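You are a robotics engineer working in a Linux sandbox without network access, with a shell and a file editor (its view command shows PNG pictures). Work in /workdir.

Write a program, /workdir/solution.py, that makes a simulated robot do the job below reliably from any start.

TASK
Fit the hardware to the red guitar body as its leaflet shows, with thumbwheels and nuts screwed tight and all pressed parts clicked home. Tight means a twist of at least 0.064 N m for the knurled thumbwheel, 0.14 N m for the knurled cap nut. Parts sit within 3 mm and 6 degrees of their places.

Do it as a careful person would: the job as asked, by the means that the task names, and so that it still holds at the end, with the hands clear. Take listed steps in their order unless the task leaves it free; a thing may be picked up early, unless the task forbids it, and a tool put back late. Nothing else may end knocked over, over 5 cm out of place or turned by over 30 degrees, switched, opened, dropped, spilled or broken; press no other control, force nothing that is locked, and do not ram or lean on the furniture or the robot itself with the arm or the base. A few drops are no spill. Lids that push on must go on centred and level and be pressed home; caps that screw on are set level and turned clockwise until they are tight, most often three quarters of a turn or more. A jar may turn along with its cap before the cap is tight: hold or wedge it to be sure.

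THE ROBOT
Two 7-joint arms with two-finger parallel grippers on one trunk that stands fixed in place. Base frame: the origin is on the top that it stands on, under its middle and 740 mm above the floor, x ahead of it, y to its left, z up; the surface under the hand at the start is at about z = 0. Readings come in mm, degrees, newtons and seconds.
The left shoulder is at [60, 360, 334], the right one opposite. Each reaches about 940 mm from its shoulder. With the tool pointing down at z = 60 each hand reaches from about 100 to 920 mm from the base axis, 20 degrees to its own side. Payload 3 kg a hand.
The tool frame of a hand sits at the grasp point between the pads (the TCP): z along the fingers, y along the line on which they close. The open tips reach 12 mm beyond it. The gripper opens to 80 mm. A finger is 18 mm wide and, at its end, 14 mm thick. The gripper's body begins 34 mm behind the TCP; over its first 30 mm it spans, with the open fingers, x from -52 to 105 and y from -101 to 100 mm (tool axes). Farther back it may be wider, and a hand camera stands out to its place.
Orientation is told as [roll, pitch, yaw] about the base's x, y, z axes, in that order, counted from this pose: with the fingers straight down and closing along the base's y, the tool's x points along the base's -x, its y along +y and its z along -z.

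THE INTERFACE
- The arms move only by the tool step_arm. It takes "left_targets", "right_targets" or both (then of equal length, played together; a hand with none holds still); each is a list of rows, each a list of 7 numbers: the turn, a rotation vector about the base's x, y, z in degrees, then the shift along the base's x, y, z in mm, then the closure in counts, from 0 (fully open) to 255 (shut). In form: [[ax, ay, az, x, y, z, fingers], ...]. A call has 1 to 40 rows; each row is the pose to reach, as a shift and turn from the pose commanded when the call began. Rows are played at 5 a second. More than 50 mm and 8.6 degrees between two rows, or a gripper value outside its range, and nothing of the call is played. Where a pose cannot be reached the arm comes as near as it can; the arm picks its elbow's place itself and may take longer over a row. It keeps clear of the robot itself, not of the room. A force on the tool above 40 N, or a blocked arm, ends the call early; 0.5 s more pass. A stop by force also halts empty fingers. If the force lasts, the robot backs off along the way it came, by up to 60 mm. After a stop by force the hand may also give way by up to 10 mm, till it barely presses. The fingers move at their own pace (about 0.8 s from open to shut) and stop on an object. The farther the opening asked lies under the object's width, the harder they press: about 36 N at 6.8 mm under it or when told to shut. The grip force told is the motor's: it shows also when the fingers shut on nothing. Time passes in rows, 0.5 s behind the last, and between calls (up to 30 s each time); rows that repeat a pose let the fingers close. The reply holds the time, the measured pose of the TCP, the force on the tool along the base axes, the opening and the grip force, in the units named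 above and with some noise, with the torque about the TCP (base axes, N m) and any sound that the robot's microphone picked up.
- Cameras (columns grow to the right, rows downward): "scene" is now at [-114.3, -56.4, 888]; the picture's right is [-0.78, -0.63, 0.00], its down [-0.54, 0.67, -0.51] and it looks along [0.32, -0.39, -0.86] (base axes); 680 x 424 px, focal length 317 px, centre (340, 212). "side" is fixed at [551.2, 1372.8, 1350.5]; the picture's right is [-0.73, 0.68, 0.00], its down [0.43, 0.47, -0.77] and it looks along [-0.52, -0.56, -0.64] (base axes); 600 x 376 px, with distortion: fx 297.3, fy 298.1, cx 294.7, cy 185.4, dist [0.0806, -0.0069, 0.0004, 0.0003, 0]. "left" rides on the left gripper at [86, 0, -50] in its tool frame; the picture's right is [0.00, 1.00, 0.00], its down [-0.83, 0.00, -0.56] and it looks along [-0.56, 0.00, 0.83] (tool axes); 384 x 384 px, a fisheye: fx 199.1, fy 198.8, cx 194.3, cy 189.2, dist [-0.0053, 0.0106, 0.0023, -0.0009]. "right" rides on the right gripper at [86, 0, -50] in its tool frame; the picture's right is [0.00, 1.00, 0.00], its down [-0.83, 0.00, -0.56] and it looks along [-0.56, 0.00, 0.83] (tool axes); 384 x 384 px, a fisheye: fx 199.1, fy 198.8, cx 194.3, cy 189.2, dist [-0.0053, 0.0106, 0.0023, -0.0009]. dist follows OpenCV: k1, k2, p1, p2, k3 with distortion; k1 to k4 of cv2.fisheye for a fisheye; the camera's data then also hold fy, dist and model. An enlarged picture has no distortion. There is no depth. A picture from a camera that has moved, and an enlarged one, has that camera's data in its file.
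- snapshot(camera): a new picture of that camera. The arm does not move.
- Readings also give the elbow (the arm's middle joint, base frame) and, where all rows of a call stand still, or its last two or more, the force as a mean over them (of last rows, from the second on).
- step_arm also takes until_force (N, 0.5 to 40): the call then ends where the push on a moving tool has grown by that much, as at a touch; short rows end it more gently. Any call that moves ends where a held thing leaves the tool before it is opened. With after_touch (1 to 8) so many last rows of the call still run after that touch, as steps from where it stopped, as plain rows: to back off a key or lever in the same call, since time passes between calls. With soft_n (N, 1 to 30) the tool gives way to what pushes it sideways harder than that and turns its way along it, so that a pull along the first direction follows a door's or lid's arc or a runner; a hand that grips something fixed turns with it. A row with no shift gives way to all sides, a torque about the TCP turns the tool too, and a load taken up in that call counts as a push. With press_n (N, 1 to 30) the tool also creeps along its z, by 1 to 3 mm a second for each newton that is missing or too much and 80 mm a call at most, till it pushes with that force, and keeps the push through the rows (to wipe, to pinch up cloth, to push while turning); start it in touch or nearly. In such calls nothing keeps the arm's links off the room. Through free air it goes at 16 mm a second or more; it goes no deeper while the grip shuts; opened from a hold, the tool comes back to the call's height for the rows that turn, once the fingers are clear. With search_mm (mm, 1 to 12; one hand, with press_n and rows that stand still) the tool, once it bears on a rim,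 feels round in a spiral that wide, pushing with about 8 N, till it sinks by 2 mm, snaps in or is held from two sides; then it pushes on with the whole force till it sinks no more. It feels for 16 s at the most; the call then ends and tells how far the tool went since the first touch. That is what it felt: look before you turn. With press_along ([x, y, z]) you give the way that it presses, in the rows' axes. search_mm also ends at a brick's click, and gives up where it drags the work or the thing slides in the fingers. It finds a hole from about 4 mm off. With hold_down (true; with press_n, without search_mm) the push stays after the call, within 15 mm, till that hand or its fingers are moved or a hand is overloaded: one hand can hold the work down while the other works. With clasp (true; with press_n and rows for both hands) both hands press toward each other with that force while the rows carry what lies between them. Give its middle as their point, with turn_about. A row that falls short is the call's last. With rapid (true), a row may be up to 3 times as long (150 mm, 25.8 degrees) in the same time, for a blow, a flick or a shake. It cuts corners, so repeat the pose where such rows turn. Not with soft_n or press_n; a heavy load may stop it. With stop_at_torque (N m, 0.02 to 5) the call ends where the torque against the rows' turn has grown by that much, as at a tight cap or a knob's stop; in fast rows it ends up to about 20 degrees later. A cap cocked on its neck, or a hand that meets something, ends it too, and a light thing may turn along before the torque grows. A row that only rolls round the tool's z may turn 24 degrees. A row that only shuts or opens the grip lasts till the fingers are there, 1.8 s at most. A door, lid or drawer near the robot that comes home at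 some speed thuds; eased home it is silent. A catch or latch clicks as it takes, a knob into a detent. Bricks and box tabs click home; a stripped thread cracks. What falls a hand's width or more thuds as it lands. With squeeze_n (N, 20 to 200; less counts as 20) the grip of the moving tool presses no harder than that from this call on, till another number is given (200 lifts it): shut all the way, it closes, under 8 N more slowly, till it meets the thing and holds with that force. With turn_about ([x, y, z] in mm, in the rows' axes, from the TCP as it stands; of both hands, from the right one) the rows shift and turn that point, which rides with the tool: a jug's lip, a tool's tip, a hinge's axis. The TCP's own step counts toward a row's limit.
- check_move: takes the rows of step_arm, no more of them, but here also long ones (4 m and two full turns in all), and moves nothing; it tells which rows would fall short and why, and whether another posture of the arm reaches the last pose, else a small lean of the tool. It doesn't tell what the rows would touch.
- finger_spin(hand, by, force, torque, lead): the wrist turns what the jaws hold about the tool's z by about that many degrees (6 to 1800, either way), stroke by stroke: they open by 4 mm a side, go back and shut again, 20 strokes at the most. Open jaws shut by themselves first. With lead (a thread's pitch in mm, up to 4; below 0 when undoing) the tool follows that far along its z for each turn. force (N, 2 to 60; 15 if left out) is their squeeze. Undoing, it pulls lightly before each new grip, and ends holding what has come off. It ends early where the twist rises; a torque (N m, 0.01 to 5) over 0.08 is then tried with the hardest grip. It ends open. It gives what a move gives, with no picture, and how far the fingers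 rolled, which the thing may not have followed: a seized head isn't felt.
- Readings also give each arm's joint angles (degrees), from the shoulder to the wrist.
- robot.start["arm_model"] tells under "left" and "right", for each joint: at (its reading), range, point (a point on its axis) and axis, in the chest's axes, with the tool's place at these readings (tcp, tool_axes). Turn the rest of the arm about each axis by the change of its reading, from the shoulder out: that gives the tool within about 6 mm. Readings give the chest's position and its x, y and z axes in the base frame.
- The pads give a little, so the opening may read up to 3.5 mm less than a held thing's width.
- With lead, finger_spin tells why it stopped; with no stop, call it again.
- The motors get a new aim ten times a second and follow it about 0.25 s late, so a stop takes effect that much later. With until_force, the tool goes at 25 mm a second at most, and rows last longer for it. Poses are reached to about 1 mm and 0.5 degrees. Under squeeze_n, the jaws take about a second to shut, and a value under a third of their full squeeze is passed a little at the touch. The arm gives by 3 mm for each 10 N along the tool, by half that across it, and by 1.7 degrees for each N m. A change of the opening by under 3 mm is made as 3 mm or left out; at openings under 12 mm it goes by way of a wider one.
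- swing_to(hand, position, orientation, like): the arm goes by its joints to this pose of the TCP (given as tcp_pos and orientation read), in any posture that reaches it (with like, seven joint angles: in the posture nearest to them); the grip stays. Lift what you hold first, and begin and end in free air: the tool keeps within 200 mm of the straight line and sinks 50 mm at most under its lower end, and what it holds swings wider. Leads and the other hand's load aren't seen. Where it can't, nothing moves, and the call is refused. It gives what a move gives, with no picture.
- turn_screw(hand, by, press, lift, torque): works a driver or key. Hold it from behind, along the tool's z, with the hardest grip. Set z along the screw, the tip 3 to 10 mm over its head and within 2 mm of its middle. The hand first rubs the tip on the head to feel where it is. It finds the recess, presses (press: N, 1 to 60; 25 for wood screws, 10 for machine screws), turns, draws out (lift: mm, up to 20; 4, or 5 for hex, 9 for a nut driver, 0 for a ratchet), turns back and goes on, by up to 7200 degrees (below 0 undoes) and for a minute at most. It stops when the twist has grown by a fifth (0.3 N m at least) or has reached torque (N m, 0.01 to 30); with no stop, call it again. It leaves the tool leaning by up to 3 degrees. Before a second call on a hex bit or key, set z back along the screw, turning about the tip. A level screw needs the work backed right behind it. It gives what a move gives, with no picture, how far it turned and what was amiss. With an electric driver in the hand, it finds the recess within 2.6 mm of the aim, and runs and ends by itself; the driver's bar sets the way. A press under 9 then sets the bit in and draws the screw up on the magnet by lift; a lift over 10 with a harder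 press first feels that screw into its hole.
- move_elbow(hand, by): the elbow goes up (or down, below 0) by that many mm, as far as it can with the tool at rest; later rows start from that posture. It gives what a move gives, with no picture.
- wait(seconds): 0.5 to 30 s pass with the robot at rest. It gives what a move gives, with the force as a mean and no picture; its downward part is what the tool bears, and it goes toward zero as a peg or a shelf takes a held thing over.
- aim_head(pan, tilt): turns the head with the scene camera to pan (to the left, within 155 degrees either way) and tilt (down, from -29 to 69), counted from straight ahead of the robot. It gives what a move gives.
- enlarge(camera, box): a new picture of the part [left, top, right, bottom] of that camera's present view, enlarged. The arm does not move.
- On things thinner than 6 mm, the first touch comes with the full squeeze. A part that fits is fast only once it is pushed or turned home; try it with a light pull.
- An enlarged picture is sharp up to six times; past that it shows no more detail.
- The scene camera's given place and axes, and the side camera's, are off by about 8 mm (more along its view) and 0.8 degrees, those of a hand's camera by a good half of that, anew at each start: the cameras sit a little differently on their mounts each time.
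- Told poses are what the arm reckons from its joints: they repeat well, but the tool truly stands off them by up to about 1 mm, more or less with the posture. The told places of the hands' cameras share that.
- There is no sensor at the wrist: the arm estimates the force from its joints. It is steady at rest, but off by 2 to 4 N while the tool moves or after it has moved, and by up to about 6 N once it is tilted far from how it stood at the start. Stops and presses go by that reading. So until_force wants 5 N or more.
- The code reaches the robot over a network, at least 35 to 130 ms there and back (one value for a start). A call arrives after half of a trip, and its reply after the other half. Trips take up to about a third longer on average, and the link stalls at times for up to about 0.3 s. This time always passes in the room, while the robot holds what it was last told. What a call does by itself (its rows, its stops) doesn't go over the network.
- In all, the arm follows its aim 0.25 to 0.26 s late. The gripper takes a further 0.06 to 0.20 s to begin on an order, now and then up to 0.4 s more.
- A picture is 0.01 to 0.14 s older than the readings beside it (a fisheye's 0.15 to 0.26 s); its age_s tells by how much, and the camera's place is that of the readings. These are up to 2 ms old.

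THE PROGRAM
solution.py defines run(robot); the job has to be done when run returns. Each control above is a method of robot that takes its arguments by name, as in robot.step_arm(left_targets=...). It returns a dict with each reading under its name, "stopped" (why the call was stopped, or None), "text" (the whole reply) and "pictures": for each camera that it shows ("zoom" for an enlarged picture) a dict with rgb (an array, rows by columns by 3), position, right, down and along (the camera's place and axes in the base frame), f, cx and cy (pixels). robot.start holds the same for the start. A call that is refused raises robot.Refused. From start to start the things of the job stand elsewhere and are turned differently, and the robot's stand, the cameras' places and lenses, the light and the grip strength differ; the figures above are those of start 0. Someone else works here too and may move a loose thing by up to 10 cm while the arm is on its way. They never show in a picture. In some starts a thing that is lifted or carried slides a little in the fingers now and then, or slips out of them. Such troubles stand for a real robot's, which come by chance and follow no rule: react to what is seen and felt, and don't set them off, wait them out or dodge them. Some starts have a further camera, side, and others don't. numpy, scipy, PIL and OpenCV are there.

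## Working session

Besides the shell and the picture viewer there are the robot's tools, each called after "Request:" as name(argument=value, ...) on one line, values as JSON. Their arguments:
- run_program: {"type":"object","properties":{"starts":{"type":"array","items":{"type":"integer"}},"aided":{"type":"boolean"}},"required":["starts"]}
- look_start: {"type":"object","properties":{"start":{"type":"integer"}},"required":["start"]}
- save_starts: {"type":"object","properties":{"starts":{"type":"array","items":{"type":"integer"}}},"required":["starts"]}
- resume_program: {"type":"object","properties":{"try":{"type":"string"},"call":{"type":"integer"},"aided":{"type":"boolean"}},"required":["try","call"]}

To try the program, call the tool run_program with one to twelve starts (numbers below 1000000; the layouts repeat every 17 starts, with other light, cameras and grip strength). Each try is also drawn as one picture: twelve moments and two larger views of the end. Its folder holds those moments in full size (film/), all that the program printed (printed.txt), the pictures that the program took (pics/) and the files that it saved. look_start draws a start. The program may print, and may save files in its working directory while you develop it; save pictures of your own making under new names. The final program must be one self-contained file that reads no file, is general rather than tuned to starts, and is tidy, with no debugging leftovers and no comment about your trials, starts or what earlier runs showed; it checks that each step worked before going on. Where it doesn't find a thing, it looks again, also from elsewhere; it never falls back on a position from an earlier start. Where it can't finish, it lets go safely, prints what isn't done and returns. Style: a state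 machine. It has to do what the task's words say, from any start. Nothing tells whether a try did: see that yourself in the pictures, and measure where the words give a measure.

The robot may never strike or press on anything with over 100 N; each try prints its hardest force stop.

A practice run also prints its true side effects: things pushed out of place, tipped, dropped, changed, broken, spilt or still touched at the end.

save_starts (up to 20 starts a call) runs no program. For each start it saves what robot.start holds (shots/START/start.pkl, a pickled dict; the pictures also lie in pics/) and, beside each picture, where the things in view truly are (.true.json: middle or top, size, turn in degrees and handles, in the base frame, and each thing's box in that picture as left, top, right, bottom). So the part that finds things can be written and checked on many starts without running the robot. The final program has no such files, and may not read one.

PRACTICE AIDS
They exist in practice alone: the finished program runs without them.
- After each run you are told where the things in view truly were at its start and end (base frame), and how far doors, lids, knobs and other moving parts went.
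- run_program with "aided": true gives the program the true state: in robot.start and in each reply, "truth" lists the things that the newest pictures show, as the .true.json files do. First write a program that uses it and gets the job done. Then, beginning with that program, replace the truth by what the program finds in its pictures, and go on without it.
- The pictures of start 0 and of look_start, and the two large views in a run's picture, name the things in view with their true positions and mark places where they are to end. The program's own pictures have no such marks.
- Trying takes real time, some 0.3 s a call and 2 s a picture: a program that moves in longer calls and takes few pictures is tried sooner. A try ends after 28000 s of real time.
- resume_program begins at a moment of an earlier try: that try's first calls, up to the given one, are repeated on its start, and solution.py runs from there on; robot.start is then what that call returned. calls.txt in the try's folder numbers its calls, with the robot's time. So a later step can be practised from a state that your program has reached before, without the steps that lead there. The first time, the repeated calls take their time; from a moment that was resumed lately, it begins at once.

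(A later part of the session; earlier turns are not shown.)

```bash
cd /workdir; cat src/40_view.py src/45_search.py
```

```text
# ---------------------------------------------------------------------------------- seeing

CAMERA = np.array([[0, -0.8269, -0.5623, 86.2], [1, 0, 0, 0], [0, -0.5623, 0.8269, -50.85], [0, 0, 0, 1]])


class View:
    """An undistorted picture of a hand camera. `error` holds that camera's mounting error and tilt."""

    def __init__(self, picture, error, gap):
        self.rgb, self.f = picture["rgb"], picture["f"]
        self.centre = np.array([picture["cx"], picture["cy"]])
        self.told = np.eye(4)
        self.told[:3] = np.transpose([picture[key] for key in ("right", "down", "along", "position")])
        self.told[:3, :3] = Rotation.from_matrix(self.told[:3, :3]).as_matrix()
        self.correct(error)
        self.open = np.ones(self.rgb.shape[:2], np.uint8)
        for low, high in hand_boxes(gap)[np.r_[:2, -6:0]]:
            skin = carry(self.tool, box_skin(low - 0.7, high + 0.7, 30))
            ahead = skin[(skin - self.eye) @ self.camera[:3, 2] > 5]
            cv2.fillConvexPoly(self.open, cv2.convexHull(np.round(self.project(ahead)).astype(np.int32)), 0)
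        self.open[:3] = self.open[-3:] = self.open[:, :3] = self.open[:, -3:] = 0

    def correct(self, error):
        level = self.told.copy()
        level[:3, :3] = twist((0, 0, 0, *error[6:]))[:3, :3] @ level[:3, :3]
        self.camera, self.tool = level @ twist(error[:6]), level @ inverse(CAMERA)
        self.eye = self.camera[:3, 3]

    def project(self, points):
        local = (points - self.eye) @ self.camera[:3, :3]
        return self.f * local[..., :2] / np.maximum(local[..., 2:], 1e-3) + self.centre

    def shows(self, points):
        """Whether points lie in the picture, and not behind the camera's own hand."""
        return self.sample(self.open, points)[..., 0] > 0

    def cover(self, outline):
        """Takes what lies behind an outline out of the picture."""
        cv2.fillPoly(self.open, [np.round(self.project(outline).clip(-1e4, 1e4)).astype(np.int32)], 0)

    def scale(self, point):
        """Pixels for each mm at a point."""
        return self.f / np.linalg.norm(point - self.eye)

    @cached_property
    def tones(self):
        """The picture on a scale on which equal contrasts are equal steps, in light and in shadow."""
        return cv2.GaussianBlur(np.log(self.rgb.astype(np.float32) + 12), (0, 0), 1.0)

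    @cached_property
    def grain(self):
        return edge_field(self.tones, 2.5)

    @cached_property
    def tints(self):
        """The picture's colours as they differ from those of the green mat near by."""
        tints = self.tones @ np.float32([[1 / 3, 1, 0], [1 / 3, -1, 1], [1 / 3, 0, -1]])
        mat = np.float32((tints[..., 1:2] < -0.025) & (tints[..., 2:] > 0.05)) * self.open[..., None]
        small = cv2.resize(np.dstack([tints * mat, mat]), None, fx=0.125, fy=0.125, interpolation=cv2.INTER_AREA)
        near = cv2.GaussianBlur(small, (0, 0), 3 * self.f / self.eye[2]) + 0.01 * small.mean((0, 1)) + 1e-9
        return tints - cv2.resize(near[..., :3] / near[..., 3:], self.open.shape[::-1])

    def slide(self, point, z):
        """Moves a point along its line of sight to the height z."""
        return self.eye + (point - self.eye) * (z - self.eye[2]) / (point[2] - self.eye[2])

    def sample(self, image, points):
        return pick(image, self.project(points))

    def find_edges(self, image, points, tangents, reach, rising=False):
        """Searches across model edges for the image's edges: their pixels, normals and strengths."""
        pixels = self.project(points)
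        along = unit(self.project(points + 0.1 * tangents) - pixels)
        across = np.c_[-along[:, 1], along[:, 0]]
        reach = max(2.5, reach * self.scale(points.mean(0)))
        steps = np.arange(-np.ceil(reach) - 1, np.ceil(reach) + 1.1, 0.5)
        lines = pixels[:, None] + steps[:, None] * across[:, None]
        profile = sum(pick(image, lines + side * along[:, None]) for side in (-1.5, 0, 1.5)) / 3
        slope, steps = profile[:, 4:] - profile[:, :-4], steps[2:-2]
        slope = slope[..., 0] if rising else np.linalg.norm(slope, axis=2)
        peaks = (slope[:, 1:-1] >= slope[:, :-2]) & (slope[:, 1:-1] > slope[:, 2:])
        best = 1 + np.argmax(peaks * slope[:, 1:-1] * np.exp(-0.5 * (steps[1:-1] / reach) ** 2), 1)
        before, peak, after = (slope[np.arange(len(best)), best + k] for k in (-1, 0, 1))
        shift = steps[best] + np.clip(0.25 * (before - after) / np.minimum(before - 2 * peak + after, -1e-6), -0.5, 0.5)
        return pixels + shift[:, None] * across, across, peak * peaks.any(1) * self.shows(points)


def pick(image, pixels):
    """The image's values at these pixels, with the channels last."""
    grid = np.clip(pixels, -10, 5000).astype(np.float32).reshape(len(pixels), -1, 2)
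    values = cv2.remap(image, grid[..., 0], grid[..., 1], cv2.INTER_LINEAR, borderMode=cv2.BORDER_REPLICATE)
    return values.reshape(*pixels.shape[:-1], -1)


def edge_field(tones, blur):
    """Two channels that hold each edge's direction as a doubled angle, with a length of about 1 on a clear edge."""
    gx, gy = (cv2.Sobel(tones, cv2.CV_32F, *order, scale=1 / 8) for order in ((1, 0), (0, 1)))
    xx, yy, xy = dot(gx, gx), dot(gy, gy), dot(gx, gy)
    energy = 0.5 * (xx + yy) + cv2.GaussianBlur(xx + yy, (0, 0), blur) * 0.7 + 0.0004
    return np.dstack([xx - yy, 2 * xy]) / energy[..., None]


def ground_grid(centre, half, cell, z):
    """A rectangle of level points round a centre; rows run along x, columns along y."""
    axes = [middle + np.arange(-reach, reach + cell / 2, cell) for middle, reach in zip(centre, np.broadcast_to(half, 2))]
    return np.stack(np.meshgrid(*axes, [z], indexing="ij"), -1)[:, :, 0]


def redness(rgb):
    """A channel in which the lacquer stands out, whatever white glare lies on it."""
    return cv2.GaussianBlur(rgb.astype(np.float32) @ np.float32([1, -2, 1]), (0, 0), 1.0)


def spot_guitar(view):
    """The guitar's rough pose from its red top with the cavities in it, or None."""
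    grid = ground_grid(view.slide(view.eye + view.camera[:3, 2], GUITAR_TOP), 520, 2, GUITAR_TOP)
    red = view.sample(redness(view.rgb) / (view.rgb.mean(2, dtype=np.float32) + 10), grid)[..., 0]
    red = (np.clip(red * 4, -1, 1) * view.shows(grid)).astype(np.float32)
    patch = ground_grid((0, 0), 240, 2, 0)
    best, found = 0.55, None
    for yaw in range(-20, 21, 2):
        body = np.zeros(patch.shape[:2], np.uint8)
        corners = carry(pose(yaw=yaw), at_height(GUITAR_OUTLINE, 0))[:, 1::-1]
        cv2.fillPoly(body, [np.round(corners / 2 + 120).astype(np.int32)], 1)
        local = carry(pose(yaw=-yaw), patch)
        top = body * np.all([cavity.distance(local) > 0 for cavity in GUITAR_CAVITIES], 0)
        template = ((2.0 * top - 1) * cv2.dilate(body, np.ones((15, 15)))).astype(np.float32)
        match = cv2.filter2D(red, -1, template, borderType=cv2.BORDER_CONSTANT) / np.abs(template).sum()
        if match.max() > best:
            best, found = match.max(), pose(*grid[np.unravel_index(match.argmax(), match.shape)], yaw=yaw)
    return found


def fit_guitar(views, cavities, guitar, error, guitar_known=False):
    """Fits a camera's error, and the guitar's pose unless it is known, to the rims of the cavities."""
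    points, normals = (np.vstack(part) for part in zip(*(cavity.outline(3) for cavity in cavities)))
    points, tangents = at_height(points, 0), at_height(normals[:, ::-1] * (-1, 1), 0)
    images = [redness(view.rgb) for view in views]
    spread = np.r_[[8] * 3, [1] * 3, 0.05, 0.05, 0.01, [0.01 if guitar_known else 100] * 3]

    def placed(values):
        for view in views:
            view.correct(values[:9])
        return guitar @ pose(*values[9:11], yaw=values[11])

    def misses(values):
        rim = carry(placed(values), points)
        return np.concatenate([dot(view.project(rim) - pixels, across)[strength > 6]
                               for view, (pixels, across, strength) in zip(views, seen)] + [values / spread])

    values = np.r_[error, 0, 0, 0]
    for reach in (10, 8, 5, 3, 1.5, 0.8, 0.8):
        T = placed(values)
        seen = [view.find_edges(image, carry(T, points), tangents @ T[:3, :3].T, reach, rising=True)
                for view, image in zip(views, images)]
        result = least_squares(misses, values, loss="cauchy", f_scale=max(0.5, reach / 2))
        values = result.x
    shown = sum(view.shows(carry(T, points)).sum() for view in views)
    return placed(values), values[:9], (np.abs(result.fun[:-12]) < 1).sum() / max(shown, 100)


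def edge_match(view, poses, points, tangents):
    """How well a picture's edges follow a shape's edges, for each of a stack of poses."""
    placed = carry(poses, points)
    pixels = view.project(placed)
    along = unit(view.project(carry(poses, points + 0.1 * tangents)) - pixels)
    doubled = np.stack([along[..., 1] ** 2 - along[..., 0] ** 2, -2 * along[..., 0] * along[..., 1]], -1)
    shown = pick(view.open, pixels)[..., 0]
    return (dot(pick(view.grain, pixels), doubled) * shown).sum(1) / np.maximum(shown.sum(1), 0.3 * len(points))


def offsets(**ranges):
    """A stack of small poses: a grid over the named coordinates."""
    return np.array([pose(**dict(zip(ranges, values))) for values in itertools.product(*ranges.values())])


def best_pose(views, shape, poses):
    """Of a stack of poses, the one that suits the pictures best."""
    middle = inverse(poses[len(poses) // 2])
    return poses[np.argmax(sum(edge_match(view, poses, *shape.edges(carry(middle, view.eye))) for view in views))]


def fit_shape(views, shape, start, frame, spread, reaches=(1.2, 0.7, 0.4)):
    """Refines a shape's pose on the pictures' edges. `spread` is the expected shift and turn in the axes of `frame`."""
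    spread, values = np.maximum(spread, 1e-3), np.zeros(6)

    def placed(values):
        return frame @ twist(values) @ inverse(frame) @ start

    def misses(values):
        T = placed(values)
        return np.concatenate([dot(view.project(carry(T, points)) - pixels, across) / view.scale(T[:3, 3]) * weight
                               for view, points, pixels, across, weight in seen] + [0.5 * values / spread])

    for reach in reaches:
        T, seen = placed(values), []
        for view in views:
            points, tangents = shape.edges(carry(inverse(T), view.eye))
            pixels, across, strength = view.find_edges(view.tones, carry(T, points), tangents @ T[:3, :3].T, reach)
            seen.append((view, points, pixels, across, np.sqrt(np.clip(strength / 0.25 - 0.15, 0, 1))))
        values = least_squares(misses, values, loss="cauchy", f_scale=reach / 2, x_scale=spread, max_nfev=12).x
    return placed(values)


def agreement(view, shape, T):
    return edge_match(view, T[None], *shape.edges(carry(inverse(T), view.eye)))[0]


# ---------------------------------------------------------------------------------- finding parts

# Plain shapes match more easily by chance; glare dulls the edges of the gold pickup.
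LEAST_SCORE = {TAILPIECE: 0.7, THUMBWHEEL: 0.7, CAP_NUT: 0.62, PICKGUARD: 0.8, RING: 0.65, GOLD_PICKUP: 0.37}


def colour_miss(tints, colour):
    """How far tints are from a colour; 1 is as far as the light usually takes it. Glare bleaches gold."""
    miss = np.linalg.norm((tints - np.float32(colour)) / np.float32((0.45, 0.1, 0.15)), axis=-1)
    return np.minimum(miss, 1.2 + 0.4 * colour_miss(tints, GLARE)) if colour is GOLD else miss


def draw_plan(views, grid):
    """The bench from above, in two channels of edges and three of tints. Steep views count most."""
    total, cell = np.zeros((*grid.shape[:2], 6), np.float32), grid[1, 0, 0] - grid[0, 0, 0]
    for view in views:
        cells = 8 * np.argwhere(view.shows(grid[::8, ::8]))
        if len(cells):
            window = tuple(slice(max(low - 8, 0), high + 9) for low, high in zip(cells.min(0), cells.max(0)))
            pixels, blur = view.project(grid[window]), max(0.1, 0.5 * cell * view.f / view.eye[2] - 0.6)
            share = pick(cv2.erode(view.open, np.ones((3, 3))), pixels) * unit(view.eye - grid[window])[..., 2:] ** 8
            edges = edge_field(pick(cv2.GaussianBlur(view.tones, (0, 0), blur), pixels), 1.5)
            total[window] += share * np.dstack([edges, pick(view.tints, pixels), np.ones_like(share)])
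    return total[..., :5] / (total[..., 5:] + 0.01)


@cache
def stencils(kind, cell):
    """For each turn of a part, the directions of its main edges and the places of its colour in a plan."""
    points, tangents = kind.shape.edges(np.array([0, 0, 1e4]))
    level = np.abs(points[:, 2] - kind.body.top - 1.5) < 3
    half, made = int(kind.radius * 1.2 / cell) + 3, []
    for yaw in np.arange(0, kind.symmetry or 1, 70 * cell / kind.radius):
        edge, inner = (np.round(carry(pose(yaw=yaw), spots) / cell).astype(int) + half
                       for spots in (points[level], kind.probes))
        x, y, _ = carry(pose(yaw=yaw), tangents[level]).T
        stencil = np.zeros((2 * half + 1, 2 * half + 1, 3), np.float32)
        np.add.at(stencil[..., :2], (edge[:, 0], edge[:, 1]), np.c_[x * x - y * y, -2 * x * y] / len(x))
        np.add.at(stencil[..., 2], (inner[:, 0], inner[:, 1]), 0.5 / len(inner))
        made.append((yaw, stencil))
    return made


def likely_poses(kind, cell, grid, plan, free, count):
    """The poses, seen from above, at which a plan suits a part best."""
    layers = np.dstack([plan[..., :2], np.exp(-colour_miss(plan[..., 2:], kind.colour) ** 2 / 4)])
    layers = cv2.copyMakeBorder(layers, *[len(stencils(kind, cell)[0][1]) // 2] * 4, cv2.BORDER_CONSTANT)
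    best, yaws = np.zeros(free.shape, np.float32), np.zeros(free.shape)
    for yaw, stencil in stencils(kind, cell):
        match = cv2.matchTemplate(layers, stencil, cv2.TM_CCORR) * free
        yaws[match > best], best = yaw, np.maximum(match, best)
    peaks = np.argwhere((best > 0.25) & (best == cv2.dilate(best, np.ones((9, 9)))))
    peaks = sorted(map(tuple, peaks), key=lambda peak: -best[peak])[:count]
    return [pose(*grid[peak][:2], yaw=yaws[peak]) for peak in peaks]


def colour_penalty(views, kind, T):
    """What a part's score loses if it has the wrong colour in every view."""
    misses = []
    for view in views:
        spots = carry(T, kind.probes[~kind.shape.hides(kind.probes, carry(inverse(T), view.eye))])
        if len(spots) > 4 and view.shows(spots).sum() > 4:
            misses.append(colour_miss(np.median(view.sample(view.tints, spots)[view.shows(spots)], 0), kind.colour))
    return 0.2 * max(0, min(misses, default=9) - 0.9) ** 2


def examine(views, kind, T):
    """Refines a part's pose on the views that show it best, and scores it."""
    worth = [view.shows(carry(T, kind.probes)).mean() * unit(view.eye - T[:3, 3])[2] for view in views]
    views = [views[k] for k in np.argsort(worth)[:-4:-1] if worth[k] > 0.35]
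    if colour_penalty(views, kind, T) > 1.5:
        return Part(kind, T)
    steps = np.arange(-3, 3.1)
    T = best_pose(views, kind.shape, T @ offsets(x=steps, y=steps, yaw=steps[::2] * 30 / kind.radius if kind.symmetry else [0]))
    T = fit_shape(views, kind.shape, T, T, (1.5, 1.5, 0.5, 0, 0, 2 * bool(kind.symmetry)), (1.5, 1.5))
    edges = np.sort([agreement(view, kind.shape, T) for view in views])[-2:].mean()
    return Part(kind, T, edges - colour_penalty(views, kind, T))


def find_parts(views, room, centre, half, wanted, floors=None):
    """Sightings in a rectangle of the bench, the surest first; `wanted` tells how many of each kind there may be."""
    plans, found = {}, []
    for kind, count in wanted.items():
        for floor in floors or [kind.rest]:
            cell = 1.5 if not kind.symmetry else 2 if kind.body.width < 20 else 3
            z = 4 * round((floor + kind.body.top + 1) / 4)
            if (cell, z) not in plans:
                grid = ground_grid(centre, half, cell, z)
                plans[cell, z] = grid, draw_plan(views, grid), room.is_free(grid, floor)
            found += [examine(views, kind, raised(T, floor))
                      for T in likely_poses(kind, cell, *plans[cell, z], 2 * count + 2)]
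    return sorted(found, key=lambda part: -part.score)


def overlap(a, b):
    """Whether two sightings claim the same spot."""
    def inside(a, b):
        return (b.kind.body.distance(carry(inverse(b.pose) @ a.pose, a.kind.probes)) < 0).mean()
    return max(inside(a, b), inside(b, a)) > 0.15


def sift(sightings, wanted):
    """The surest sightings that can all be true."""
    parts = []
    for part in sorted(sightings, key=lambda part: -part.score):
        if (part.score > LEAST_SCORE.get(part.kind, 0.45) and sum(other.kind is part.kind for other in parts) < wanted[part.kind]
                and not any(overlap(part, other) for other in parts)):
            parts.append(part)
    return parts


def find_clutter(views, room, centre, half):
    """The outlines of what else stands on the bench. A stand ends just under the parts that rest on it."""
    grid = ground_grid(centre, half, 1.5, 12)
    tints = cv2.GaussianBlur(draw_plan(views, grid)[..., 2:], (0, 0), 1.5)
    free = room.is_free(grid, 0, foot_radius=150) & (room.distance(grid + 60 * UP) > 45) & (grid[..., 0] > 0)
    for part in room.parts:
        if not part.kind.rest:
            free &= part.kind.body.distance(carry(inverse(part.pose), grid)) > 4
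    free = cv2.erode(free.astype(np.uint8), np.ones((7, 7)))
    things = cv2.morphologyEx(free * ((tints[..., 1] > 0.14) | (tints[..., 2] < -0.2)), cv2.MORPH_OPEN, np.ones((13, 13)))
    outlines = []
    for contour in cv2.findContours(things, cv2.RETR_EXTERNAL, cv2.CHAIN_APPROX_SIMPLE)[0]:
        columns, rows = cv2.convexHull(contour)[:, 0].T
        outline = grid[rows, columns, :2]
        rests = [part.kind.rest - 4.5 for part in room.parts
                 if cv2.pointPolygonTest(np.float32(outline), tuple(part.pose[:2, 3]), False) > 0]
        outlines.append(at_height(outline, min(rests, default=30)))
    return outlines
```

```bash
cd /workdir; cat src/50_arm.py
```

```text
# ---------------------------------------------------------------------------------- the arms

class Arm:
    """Plans and makes the moves of one arm, and takes the pictures of its camera."""

    TRAVEL_FLOOR = 88        # all that travels stays above the guitar and what is fitted to it
    JOINT_COST = np.array([1, 1, 1, 1, 0.7, 0.5, 0.25])
    PARKED = {"right": (0, -45, 0, 95, 0, 90, 0), "left": (-62, -40, 0, 145, 0, 75, 0)}

    def __init__(self, robot, side, room):
        self.robot, self.side, self.room = robot, side, room
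        self.kinematics = Kinematics(robot.start, side)
        self.foot = self.kinematics.shoulder[:2, 3]
        room.arm_feet.append(self.foot)
        self.lens = robot.start["pictures"][side]
        self.reply = robot.start
        self.error = np.zeros(9)
        self.calibrated = False
        self.other = None
        self.rest = self.joints      # how this arm stands while the other one works
        self.way = UP                # how the hand gets back up from where it works
        self.closure = 0
        self.settled = True
        self.snapped = False
        self.refused = []
        self.load = np.zeros((0, 3))
        self.skin = np.vstack([box_skin(low, high, 30) for low, high in hand_boxes(80)[1:8]])
        self.random = np.random.default_rng(0)

    def read(self, name):
        return self.reply[f"{self.side}_{name}"]

    @property
    def tool(self):
        roll, pitch, yaw = self.read("orientation")
        return pose(*self.read("tcp_pos"), yaw=yaw, pitch=pitch, roll=roll) @ FINGERS_DOWN

    @property
    def joints(self):
        return np.array(self.read("joint angles"), float)

    # -- planning

    def bulk(self):
        """Centres and radii of balls that cover the arm and its hand at rest."""
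        frames = self.kinematics.frames(self.rest)
        hand = carry(frames[0, -1], np.array([(0, -60, -60), (0, 60, -60), (60, 0, -55), (0, 0, -30)]))
        return np.r_[self.kinematics.balls(frames)[0], hand], np.r_[self.kinematics.BALLS[:, 4], [62] * 4]

    def clearance(self, q, travelling=True):
        """How far the arm keeps from the room, the other arm and itself, for each row of joint angles."""
        frames = self.kinematics.frames(q)
        balls, link, radius = self.kinematics.balls(frames), *self.kinematics.BALLS[:, [0, 4]].T
        hand = carry(frames[:, -1], np.r_[self.skin, self.load])
        points = np.concatenate([balls[:, link > 1], hand], 1)
        radii = np.r_[radius[link > 1], np.zeros(hand.shape[1])]
        outer = np.r_[link[link > 1] > 5, np.ones(hand.shape[1], bool)]
        others, other_radii = self.other.bulk()
        links = radii > 0
        free = [(self.room.distance(points) - radii - np.where(outer, 3, 10) * links)[:, links | travelling].min(1),
                (points[..., 2] - radii - self.TRAVEL_FLOOR)[:, ~outer | travelling].min(1),
                ball_gap(points, radii, others[None], other_radii) - (22 if travelling else 8),
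                ball_gap(points[:, outer], radii[outer], balls[:, link < 3], radius[link < 3]),
                ball_gap(balls[:, link == 5], radius[link == 5], balls[:, link < 3], radius[link < 3]) - 20]
        free += [np.linalg.norm((np.atleast_2d(q) - bad) * self.JOINT_COST, axis=1) - 8 for bad in self.refused]
        return np.min(free, 0)

    def plan(self, first, *onward):
        """The best posture at `first` from which the tool can go on through the other poses, and its cost."""
        postures = self.kinematics.postures(first, 3)
        q = postures = postures[np.abs(postures[:, 4]) < 115]
        if not len(q):
            return None, np.inf
        free, slack = self.clearance(q), self.kinematics.room_to_limits(q)
        for T in onward:
            good = free > 3
            if not good.any():
                return None, np.inf
            postures, free, slack = postures[good], free[good], slack[good]
            q, reached = self.kinematics.follow(q[good], T)
            free = np.minimum(free, np.where(reached, self.clearance(q, travelling=False), -1))
            slack = np.minimum(slack, self.kinematics.room_to_limits(q))
        cost = (0.3 * np.linalg.norm((postures - self.joints) * self.JOINT_COST, axis=1)
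                + 0.4 * np.abs(postures[:, [0, 2, 4]]).sum(1)
                + 8 * np.maximum(0, 12 - slack) + 2 * np.maximum(0, 30 - free))
        cost[(free <= 3) | (slack <= 2)] = np.inf
        return (postures[cost.argmin()], cost.min()) if np.isfinite(cost.min()) else (None, np.inf)

    def passable(self, a, b):
        """Whether the joints can go straight from a to b; ends that lie close to something may be left."""
        share = np.linspace(0, 1, 3 + int(np.abs((b - a) * self.JOINT_COST).max() / 2))[:, None]
        free = self.clearance(a + share * (b - a))
        return (free >= np.minimum(8, min(free[0], free[-1]) - 1)).all()

    def route(self, goal):
        """Postures that lead to the goal: a tree is grown from each end until the two meet."""
        trees = [[[self.joints]], [[goal]]]
        low, high = self.kinematics.low + 6, self.kinematics.high - 6
        meeting = [trees[0][0], trees[1][0]]
        for attempt in range(4000):
            if meeting and self.passable(meeting[0][-1], meeting[1][-1]):
                return self.shorten(meeting[0] + meeting[1][::-1])
            share = self.random.random()
            aim = self.joints + share * (goal - self.joints) + self.random.normal(0, min(90, 12 + attempt / 3), 7)
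            aim, meeting = np.clip(aim, low, high), None
            branch = self.nearest(trees[attempt % 2], aim)
            step = aim - branch[-1]
            new = branch[-1] + step * min(1, 45 / np.linalg.norm(step * self.JOINT_COST))
            if self.clearance(new)[0] > 8 and self.passable(branch[-1], new):
                trees[attempt % 2].append(branch + [new])
                meeting = [self.nearest(tree, new) for tree in trees]
        raise Setback(f"the {self.side} arm finds no way")

    def nearest(self, tree, q):
        return tree[np.linalg.norm((np.array([branch[-1] for branch in tree]) - q) * self.JOINT_COST, axis=1).argmin()]

    def shorten(self, path):
        short = [path[0]]
        while len(path) > 1:
            far = next(k for k in range(len(path) - 1, 0, -1) if k == 1 or self.passable(path[0], path[k]))
            path = path[far:]
            short.append(path[0])
        return short

    # -- moving

    def call(self, name, **arguments):
        try:
            self.reply = getattr(self.robot, name)(**arguments)
        except self.robot.Refused as refusal:
            raise Setback(f"{name} was refused: {refusal}")
        self.settled = name == "wait"
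        self.snapped |= "snap" in self.reply["text"].partition("heard")[2]
        return self.reply["stopped"]

    def settle(self):
        if not self.settled:
            self.call("wait", seconds=0.5)

    def swing(self, q):
        """One stage of a journey, in halves if need be; False if the robot will not take that posture."""
        T = self.kinematics.frames(q)[0, -1] @ FINGERS_DOWN
        angles = Rotation.from_matrix(T[:3, :3]).as_euler("xyz", degrees=True)
        try:
            stopped = self.call("swing_to", hand=self.side, position=T[:3, 3].tolist(), orientation=angles.tolist(),
                                like=q.tolist())
        except Setback:
            if np.abs(q - self.joints).max() > 12:
                return self.swing((self.joints + q) / 2) and self.swing(q)
            self.refused.append(q)
            return False
        if stopped:
            raise Setback(f"the swing was stopped: {stopped}")
        return np.abs(self.joints - q).max() < 30

    def travel(self, goal):
        """Swings to a posture through free air, in stages short enough to stay on the checked path."""
        for _ in range(6):
            if self.clearance(goal)[0] < 0:
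                break
            path, stages = self.route(goal), []
            for a, b in zip(path, path[1:]):
                stages += list(np.linspace(a, b, 2 + int(np.abs((b - a) * self.JOINT_COST).max() / 45))[1:])
            if all(self.swing(q) for q in stages):
                self.refused, self.way = [], UP
                return self.settle()
        raise Setback(f"the {self.side} arm cannot swing there")

    def go(self, *choices):
        """Travels to the first of these tool poses that the arm can take; False if there is none."""
        for T in choices:
            posture, _ = self.plan(T)
            if posture is not None:
                self.travel(posture)
                return True
        return False

    def park(self):
        self.rest = np.array(self.PARKED[self.side], float)
        self.travel(self.rest)

    def rows(self, target, pace, start=None):
        start = self.tool if start is None else start
        step = np.r_[turn_between(start, target), target[:3, 3] - start[:3, 3]]
        count = int(np.ceil(max(np.linalg.norm(step[3:]) / pace, np.linalg.norm(step[:3]) / 7, 1)))
        return [[*(step * k / count).tolist(), self.closure] for k in range(1, count + 1)]

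    def play(self, rows, **options):
        return self.call("step_arm", **{f"{self.side}_targets": rows}, **options)

    def move(self, target, pace=30, **options):
        """Moves the tool in a straight line at `pace` mm a row; returns why it stopped, if it did."""
        while True:
            rows = self.rows(target, pace)
            stopped = self.play(rows[:40], **options)
            if stopped or len(rows) <= 40:
                return stopped

    def glide(self, target, pace=30):
        """A straight move that has to get there untouched."""
        stopped = self.move(target, pace)
        if stopped or np.linalg.norm(self.tool[:3, 3] - target[:3, 3]) > 12:
            raise Setback(f"the move fell short: {stopped or 'out of reach'}")

    def ease(self, target, pace=30, within=0.25):
        """Moves the tool to a pose and takes up what the motors fall short by."""
        for _ in range(4):
            self.settle()
            if (np.linalg.norm(self.tool[:3, 3] - target[:3, 3]) < 4 * within
                    and max(apart(self.tool, target), np.linalg.norm(turn_between(self.tool, target))) < within):
                break
            self.glide(target, pace)

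    def rise(self, height):
        if self.tool[2, 3] < height:
            self.glide(pose(*(height - self.tool[2, 3]) * self.way) @ self.tool)

    def press(self, force, rows=8, **options):
        return self.play([[0, 0, 0, 0, 0, 0, self.closure]] * rows, press_n=force, **options)

    def relax(self):
        """Takes back the push that is left after a touch or a press."""
        self.settle()
        if self.read("ft_force")[2] > 6:
            self.move(raised(self.tool, 0.3 * (self.read("ft_force")[2] - 2)), pace=3)

    def set_gap(self, gap):
        self.closure = int(np.clip(round(255 * (1 - gap / 80)), 0, 255))
        self.play([[0, 0, 0, 0, 0, 0, self.closure]])

    # -- looking

    def look(self, point, half):
        """A picture that reaches about `half` mm round a point."""
        self.settle()
        local = carry(inverse(self.tool @ CAMERA @ twist(self.error[:6])), np.array(point, float))
        corners = (local[:2] + half * np.linalg.norm(local) / local[2] * np.array([(-1, -1), (-1, 1), (1, -1), (1, 1)]))
        off_axis = np.linalg.norm(corners, axis=1, keepdims=True)
        pixels = self.lens["f"] * unit(corners) * np.arctan2(off_axis, local[2]) + (self.lens["cx"], self.lens["cy"])
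        size = self.lens["rgb"].shape[0]
        side = int(np.clip(np.ptp(pixels, axis=0).mean(), size / 6, size))
        left, top = np.clip(np.round(pixels.mean(0) - side / 2), 0, size - side).astype(int).tolist()
        reply = self.robot.enlarge(camera=self.side, box=[left, top, left + side, top + side])
        return View(reply["pictures"]["zoom"], self.error, self.read("finger_gap"))

    def in_sight(self, q, point):
        """Whether the camera sees a point past the room and both arms."""
        frames = self.kinematics.frames(q)
        eye = (frames[0, -1] @ CAMERA)[:3, 3]
        ray = (eye + np.linspace(0.1, 0.9, 17)[:, None] * (point - eye))[None]
        own = self.kinematics.BALLS[:, 0] < 5
        others, radii = self.other.bulk()
        return min(self.room.distance(ray).min() + 10, ball_gap(ray, np.zeros(17), others[None], radii)[0],
                   ball_gap(ray, np.zeros(17), self.kinematics.balls(frames)[:, own], self.kinematics.BALLS[own, 4])[0]) > 0

    def face(self, point, distance, yaws=range(-135, 181, 45), slants=(0, 15, 30, 45)):
        """Takes the camera to where it looks down on a point, as steeply as it can; False if it cannot."""
        point, best, chosen = np.array(point, float), np.inf, None
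        for slant in slants:
            for yaw, bearing in itertools.product(yaws, range(0, 360, 45) if slant else [0]):
                if 4 * slant >= best:
                    break
                ray = pose(yaw=bearing, pitch=slant)[:3, 2]
                aim = twist((0, 0, 0, *(slant * np.cross(UP, ray) / max(np.hypot(*ray[:2]), 1e-9))))
                camera = aim @ pose(yaw=yaw, pitch=24) @ FINGERS_DOWN @ CAMERA
                camera[:3, 3] = point + distance * ray
                q, cost = self.plan(camera @ inverse(CAMERA))
                cost += 4 * slant
                if cost < best and self.in_sight(q, point):
                    best, chosen = cost, q
        if chosen is not None:
            self.travel(chosen)
        return chosen is not None


def ball_gap(points, radii, centres, centre_radii):
    """The least gap between two sets of balls, for each row."""
    square = dot(points, points)[:, :, None] + dot(centres, centres)[:, None] - 2 * points @ np.swapaxes(centres, 1, 2)
    return (np.sqrt(np.maximum(square, 0)) - radii[:, None] - centre_radii).min((1, 2))
```

```bash
cd /workdir; cat src/60_grasp.py
```

```text
# ---------------------------------------------------------------------------------- choosing grasps

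HOVER = 140      # the height of the TCP at which journeys begin and end


@dataclass
class Grasp:
    """A way to take a part, or with `push` a way to nudge it: the tool's pose in the part's frame, and its opening.

    Only a `square` grasp serves to fit the part. A nudge meets the part's side or, as a `drag`, its crown.
    The arm and its posture are filled in once it is chosen.
    """
    grip: Grip
    tool: np.ndarray
    gap: float
    cost: float
    square: bool = False
    push: np.ndarray = None
    drag: bool = False
    arm: Arm = None
    posture: np.ndarray = None


def way_out(room, tools):
    """The tool's shift for each mm that it rises: straight up, but near an arm's foot also outward, along the pads."""
    offsets = tools[..., None, :2, 3] - room.arm_feet
    distances = np.linalg.norm(offsets, axis=-1, keepdims=True)
    outward = (offsets / distances * (distances < 270)).sum(-2)
    along = unit(tools[..., :2, 0])
    slope = np.maximum(0.35, dot(outward, tools[..., :2, 2]) / tools[..., 2, 2])
    sideways = (slope * dot(outward, along))[..., None] * along
    return np.concatenate([sideways, np.ones_like(sideways[..., :1])], -1)


def backed(room, tools, height):
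    """Tool poses, drawn back on their way out by a height."""
    tools = tools.copy()
    tools[..., :3, 3] += np.asarray(height)[..., None] * way_out(room, tools)
    return tools


def way_in(room, tools):
    """The poses from the end of a journey down to the tool's pose."""
    return [backed(room, tools, np.maximum(HOVER - tools[..., 2, 3], 45)), backed(room, tools, 35), tools]


def crowding(clearance):
    return np.where(clearance > 0.5, 8, 60) * np.maximum(0, 6 - clearance) ** 2


def bite(grip, tool):
    """How far into the pads a grip's faces reach, for a tool pose in the grip's frame."""
    x, _, z = ((grip.face - tool[:3, 3]) @ tool[:3, :3]).T
    return np.minimum(9 - np.abs(x), 12 - z).max()


def make_grasp(grip, turn, x, tips, skew=0.0, pitch=0.0, aside=0.0):
    """The grasp at a grip with the hand turned, shifted along the faces, skewed and pitched.

    A hand that stands `aside` opens wider, and draws the part to its middle as it shuts.
    """
    height = tips + 4 * np.cos(np.radians(pitch)) + 9 * abs(np.sin(np.radians(pitch)))
    tool = pose(x, 0, height, yaw=skew, pitch=pitch) @ pose(z=8) @ FINGERS_DOWN
    gap = np.clip((grip.width + 18 * abs(np.sin(np.radians(skew)))) / np.cos(np.radians(skew)) + 7, 14, 80)
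    aside = np.clip(aside, gap / 2 - 40, 40 - gap / 2)
    cost = 2 * abs(x) + 0.08 * pitch ** 2 + 0.25 * skew ** 2 + 3 * abs(aside) + 25 * max(0, 5.5 - bite(grip, tool)) ** 2.5
    return Grasp(grip, grip.frame @ pose(yaw=turn) @ tool @ pose(y=aside), gap + 2 * abs(aside), cost)


FINGERTIP = box_skin(np.array((-9, 0, 12)), np.array((9, 14.5, 12)), 1.5)


def make_nudge(kind, drag, bearing, length, yaw, pitch, roll, opening, x, y):
    """A stroke with one fingertip, or with both if the `opening` is small; its sign tells which finger.

    A drag meets the part's crown at x, y; a push comes x across the part's middle, at the height y.
    """
    gap = min(abs(opening), 80) * (abs(opening) > 45)
    tips = (FINGERTIP + (0, gap / 2, 0)) * (1, np.sign(opening), 1) if gap else FINGERTIP * (1, 2, 1) - (0, 14.5, 0)
    tool, stroke = pose(yaw=yaw, pitch=pitch, roll=roll) @ FINGERS_DOWN, pose(yaw=bearing)
    tips = carry(tool, tips)
    shift = -np.r_[tips[:, :2].mean(0), tips[:, 2].min()]
    if drag:
        shift += (x * (kind.crown.length / 2 + 8), y * (kind.crown.width / 2 + 8), 0)
        outside = np.maximum(kind.crown.distance(tips + shift) + 2, 0)
        nearest = np.argmin(100 * outside + tips[:, 2] + 0.01 * tips @ stroke[:3, 0])
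        contact = tips[nearest] + shift
        shift[2] += kind.crown.top - contact[2]
        tipping = kind.body.distance(contact + 0.5 * kind.crown.top * stroke[:3, 0])
        cost = 60 + 150 * outside[nearest] + 40 * max(0, tipping + 1) + 10 * contact[2]
    else:
        shift += 12 * x * stroke[:3, 1] + (1.2 + abs(y) * (kind.body.top - 3.7)) * UP
        along, across, height = ((tips + shift) @ stroke[:3, :3]).T
        off_middle = np.abs(across + np.array([[-2.5], [0], [2.5]])) / kind.radius
        ahead = along + kind.radius * np.sqrt(1 - np.minimum(off_middle, 1) ** 2)
        ahead -= 100 * np.maximum(off_middle - 0.95, 0) + 100 * np.maximum(height - kind.body.top + 2.2, 0)
        glance = off_middle[range(3), ahead.argmax(1)].mean()
        length = min(length, 6 + 7 / (glance + 0.02))
        shift -= (max(ahead[1].max(), along.min()) + 3) * stroke[:3, 0]
        cost = 400 * glance ** 2 + 4 * shift[2] + 150 * max(0, height.min() - kind.body.top + 3)
    tool[:3, 3] = shift
    return Grasp(None, tool, gap, cost + 0.06 * (pitch ** 2 + roll ** 2), push=(length + 3 * (not drag)) * stroke[:3, 0], drag=drag)


def cheapest(arm, options, tries=60):
    """Of (cost, tool pose, item) options, the one that the arm does best: its whole cost, posture and item."""
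    best, tried = (np.inf, None, None), []
    for cost, tool, item in sorted(options, key=lambda option: option[0]):
        if cost + 40 > best[0] or len(tried) > tries:
            break
        if any(np.abs(tool - other)[:3, :3].max() < 0.06 and apart(tool, other) < 5 for other in tried):
            continue
        posture, effort = arm.plan(*way_in(arm.room, tool))
        tried.append(tool)
        if cost + effort < best[0]:
            best = cost + effort, posture, item
    return best


class Approach:
    """Finds the best way to get at a part among its surroundings."""

    def __init__(self, arms, room, part, random):
        self.arms, self.room, self.part, self.random = arms, room, part, random
        self.relief = Relief(room, part.pose[:3, 3], part)

    def choose(self):
        """The best grasp for fitting the part; failing a good one, a grasp or a nudge that gets it to a better place."""
        best, (right, left) = None, self.arms
        for surcharge, arm, draw in ((0, right, self.square), (250, right, self.slanted), (350, left, self.slanted),
                                     (550, right, self.nudges), (650, left, self.nudges)):
            if best and best.cost < surcharge + 100:
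                break
            options = [(grasp.cost, self.part.pose @ grasp.tool, grasp) for grasp in draw(arm) if grasp.cost < 1200]
            cost, posture, grasp = cheapest(arm, options)
            if grasp and (best is None or cost + surcharge < best.cost):
                best = replace(grasp, cost=cost + surcharge, arm=arm, posture=posture, square=not surcharge)
        return best

    def hardship(self, arms, tools, gaps, part):
        """What tool poses cost for passing things narrowly, for being out of reach and for having failed before."""
        hover, near, _ = way_in(self.room, tools)
        clearance = self.relief.clearance(tools, gaps, part)
        slanted = (np.linalg.norm(near[:, :2, 3] - tools[:, :2, 3], axis=1) > 1) & (clearance > 0)
        if slanted.any():
            passing = self.relief.clearance((tools + 0.7 * (near - tools))[slanted], gaps[slanted])
            clearance[slanted] = np.minimum(clearance[slanted], passing)
        reach = np.max([np.minimum(arm.kinematics.reach(tools), arm.kinematics.reach(hover)) for arm in arms], 0)
        cost = crowding(clearance) + crowding(reach + 3)
        for failed in self.room.failed_grasps:
            if apart(failed, self.part.pose) < self.part.kind.radius + 50:
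                cost += 200 * np.exp(-np.square(tools - failed)[:, :3, :3].sum((1, 2)) / 0.1)
        return cost

    def weigh(self, arms, grasps, part):
        """Adds to each grasp's cost what its surroundings make it cost, also by hiding the part from the camera."""
        tools = part.pose @ np.array([grasp.tool for grasp in grasps])
        gaps, widths = np.array([(grasp.gap, grasp.grip.width) for grasp in grasps]).T
        top = carry(part.pose, part.kind.body.top * UP)
        eyes = (backed(self.room, tools, 40) @ CAMERA)[:, None, :3, 3]
        blind = self.relief.distance(top + np.arange(10, 90, 8)[:, None] * unit(eyes - top)).min(1) < 0
        costs = self.hardship(arms, tools, gaps, part) + crowding(self.relief.finger_clearance(tools, widths) + 4)
        for grasp, cost in zip(grasps, costs + 70 * blind):
            grasp.cost += cost
        return grasps

    def square(self, arm):
        """The grasps that serve to fit the part."""
        kind, lowest = self.part.kind, 0.9 - self.part.pose[2, 3]
        grasps = [make_grasp(grip, turn, x, max(grip.tips, lowest)) for grip in kind.grips if grip.tips is not None
                  for turn in range(0, 360, 180 if kind.symmetry else 10) for x in {0, grip.near, -grip.near}]
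        return self.weigh([arm], grasps, self.part)

    def breed(self, first, spread, make, brood=250):
        """Draws values about the first ones, then again and again about the best; keeps one for each way of the hand."""
        means, best = first, {}
        for narrowing in (1, *np.geomspace(0.5, 0.02, 11)):
            values = means + narrowing * spread * self.random.normal(size=means.shape)
            for row, grasp in zip(values, make(values)):
                way = tuple(np.round(grasp.tool[:2, :3] * (0, 3, 6)).ravel())
                if way not in best or grasp.cost < best[way][0].cost:
                    best[way] = grasp, row
            ranked = sorted(best.values(), key=lambda entry: entry[0].cost)
            means = np.resize([row for _, row in ranked[:int(8 + 60 * narrowing)]], (brood, len(spread)))
        return [grasp for grasp, _ in ranked]

    def slanted(self, arm):
        """Grasps for a tight place."""
        kind = self.part.kind

        def make(index, turn, x, rise, skew, pitch, aside):
            grip = kind.grips[int(index)]
            tips = grip.foot + 1 + np.clip(rise, 0, 1) * (grip.top - grip.foot - 3)
            skew = np.clip(skew, -40, 40) * min(1, grip.length / grip.width)
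            return make_grasp(grip, turn, x * (grip.length + 14), tips, skew, np.clip(pitch, -56, 56),
                              aside - np.clip(aside, -10, 10))

        first = np.array([(k % len(kind.grips), 180 * self.random.integers(2), 0, 0.3, 0, 0, 0) for k in range(1000)])
        spread = np.array([0, 120 * (not kind.symmetry), 0.3, 0.4, 18, 25, 20])
        return self.breed(first, spread, lambda values: self.weigh([arm], [make(*row) for row in values], self.part))

    @cached_property
    def way_to_go(self):
        """A plan that tells how far the part has to slide from each cell till it lies in the open."""
        centre, room = self.part.pose[:3, 3], self.room
        grid = ground_grid(centre, 300, 3, centre[2] + 1)
        free = Relief(room, centre, self.part, cell=1).distance(grid, floor=False) - self.part.kind.body.width / 2
        in_the_open = (free > 35) & (room.distance(grid + 60 * UP) > 90) & (room.from_feet(grid) > 130)
        step = np.float32(np.where(free > -3, 3 + np.clip(6 - free, 0, 6), 300))
        far = np.float32(~in_the_open) * 1e4
        for _ in range(140):
            straight, diagonal = (cv2.erode(far, cv2.getStructuringElement(shape, (3, 3)))
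                                  for shape in (cv2.MORPH_CROSS, cv2.MORPH_RECT))
            far = np.minimum(far, np.minimum(straight + step, diagonal + 1.41 * step))
        return far

    def nudges(self, arm):
        """Strokes along a free way that bring the part nearer to the open."""
        part, kind = self.part, self.part.kind
        rim = carry(part.pose, at_height(kind.body.outline(4)[0], 2))
        touching = min(self.relief.distance(rim).min(), 2)

        def make(values):
            values = np.clip(values, (0, -np.inf, 6, -np.inf, -45, -25, -90, -1.2, -1), (1, np.inf, 90, np.inf, 45, 25, 90, 1.2, 1))
            nudges = [make_nudge(kind, *row) for row in values]
            tools, gaps = part.pose @ np.array([nudge.tool for nudge in nudges]), np.array([nudge.gap for nudge in nudges])
            strokes = np.array([nudge.push for nudge in nudges]) @ part.pose[:3, :3].T
            slides = strokes - 3 * unit(strokes) * (1 - values[:, :1])
            gains = self.way_to_go[100, 100] - pick(self.way_to_go, 100 + slides[:, 1::-1] / 3)[:, 0]
            free = self.relief.distance(rim + slides[:, None] * np.linspace(0.1, 1, 7)[:, None, None, None]).min((0, 2))
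            costs = (np.array([nudge.cost for nudge in nudges]) + 3000 / np.maximum(gains, 2) + 10 * np.maximum(0, 2 - gains)
                     + 100 * np.maximum(0, touching - 0.7 - free))
            worst = self.hardship([arm], tools, gaps, part)
            for share in (1, 0.5, 0.25, 0.75):
                hopeful = costs + worst < 2500
                if hopeful.any():
                    moved = tools[hopeful]
                    moved[:, :3, 3] += share * strokes[hopeful]
                    worst[hopeful] = np.maximum(worst[hopeful], self.hardship([arm], moved, gaps[hopeful], None))
            for nudge, cost in zip(nudges, costs + worst):
                nudge.cost = cost
            return nudges

        ways = [drag for drag, fit in ((0, kind in (THUMBWHEEL, CAP_NUT, KNOB)), (1, kind.crown)) if fit]
        spread = np.array([0, 120, 25, 120, 16, 8, 60, 0.5, 0.5])
        return [nudge for drag in ways for nudge in
                self.breed(np.tile((drag, 0, 25, 0, 0, 0, 0, 0, 0), (3000, 1)), spread, make, 500)]


def choose_spot(arm, fitting_arm, room, part, held, gap):
    """A roomy place on the mat to set a part down: the posture above it and the part's pose there."""
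    centre = carry(room.guitar, np.array([0.0, 60, -GUITAR_TOP]))
    relief, kind = Relief(room, centre, part, cell=2), part.kind
    spots = ground_grid(centre, (330, 420), 15, 1).reshape(-1, 3)
    room_around = np.minimum(relief.distance(spots, floor=False), room.distance(spots + 150 * UP) - 40) - kind.radius
    reach, own_reach = (np.linalg.norm(spots[:, :2] - one.foot, axis=1) for one in (fitting_arm, arm))
    costs = (3 * np.maximum(0, 75 - room_around) + 3 * np.maximum(0, np.abs(reach - 520) - 190)
             + 0.08 * np.linalg.norm(spots - part.pose[:3, 3], axis=1))
    costs[(room_around < 12) | (np.abs(own_reach - 520) > 240)] = np.inf
    square = make_grasp(kind.grips[0], 0, 0, max(kind.grips[0].tips, 1)).tool
    options, taken = [], []
    for k in np.argsort(costs)[:400]:
        if np.isfinite(costs[k]) and len(taken) < 14 and all(np.linalg.norm(spots[k] - spot) > 55 for spot in taken):
            taken.append(spots[k])
            poses = pose(*spots[k, :2]) @ offsets(yaw=range(0, 360, 30))
            clearance = np.minimum(relief.clearance(poses @ inverse(held), gap),
                                   relief.clearance(poses @ square, gap))
            options += [(costs[k] + crowding(free - 4), T @ inverse(held), T) for T, free in zip(poses, clearance) if free > 1]
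    return cheapest(arm, options)[1:]
```

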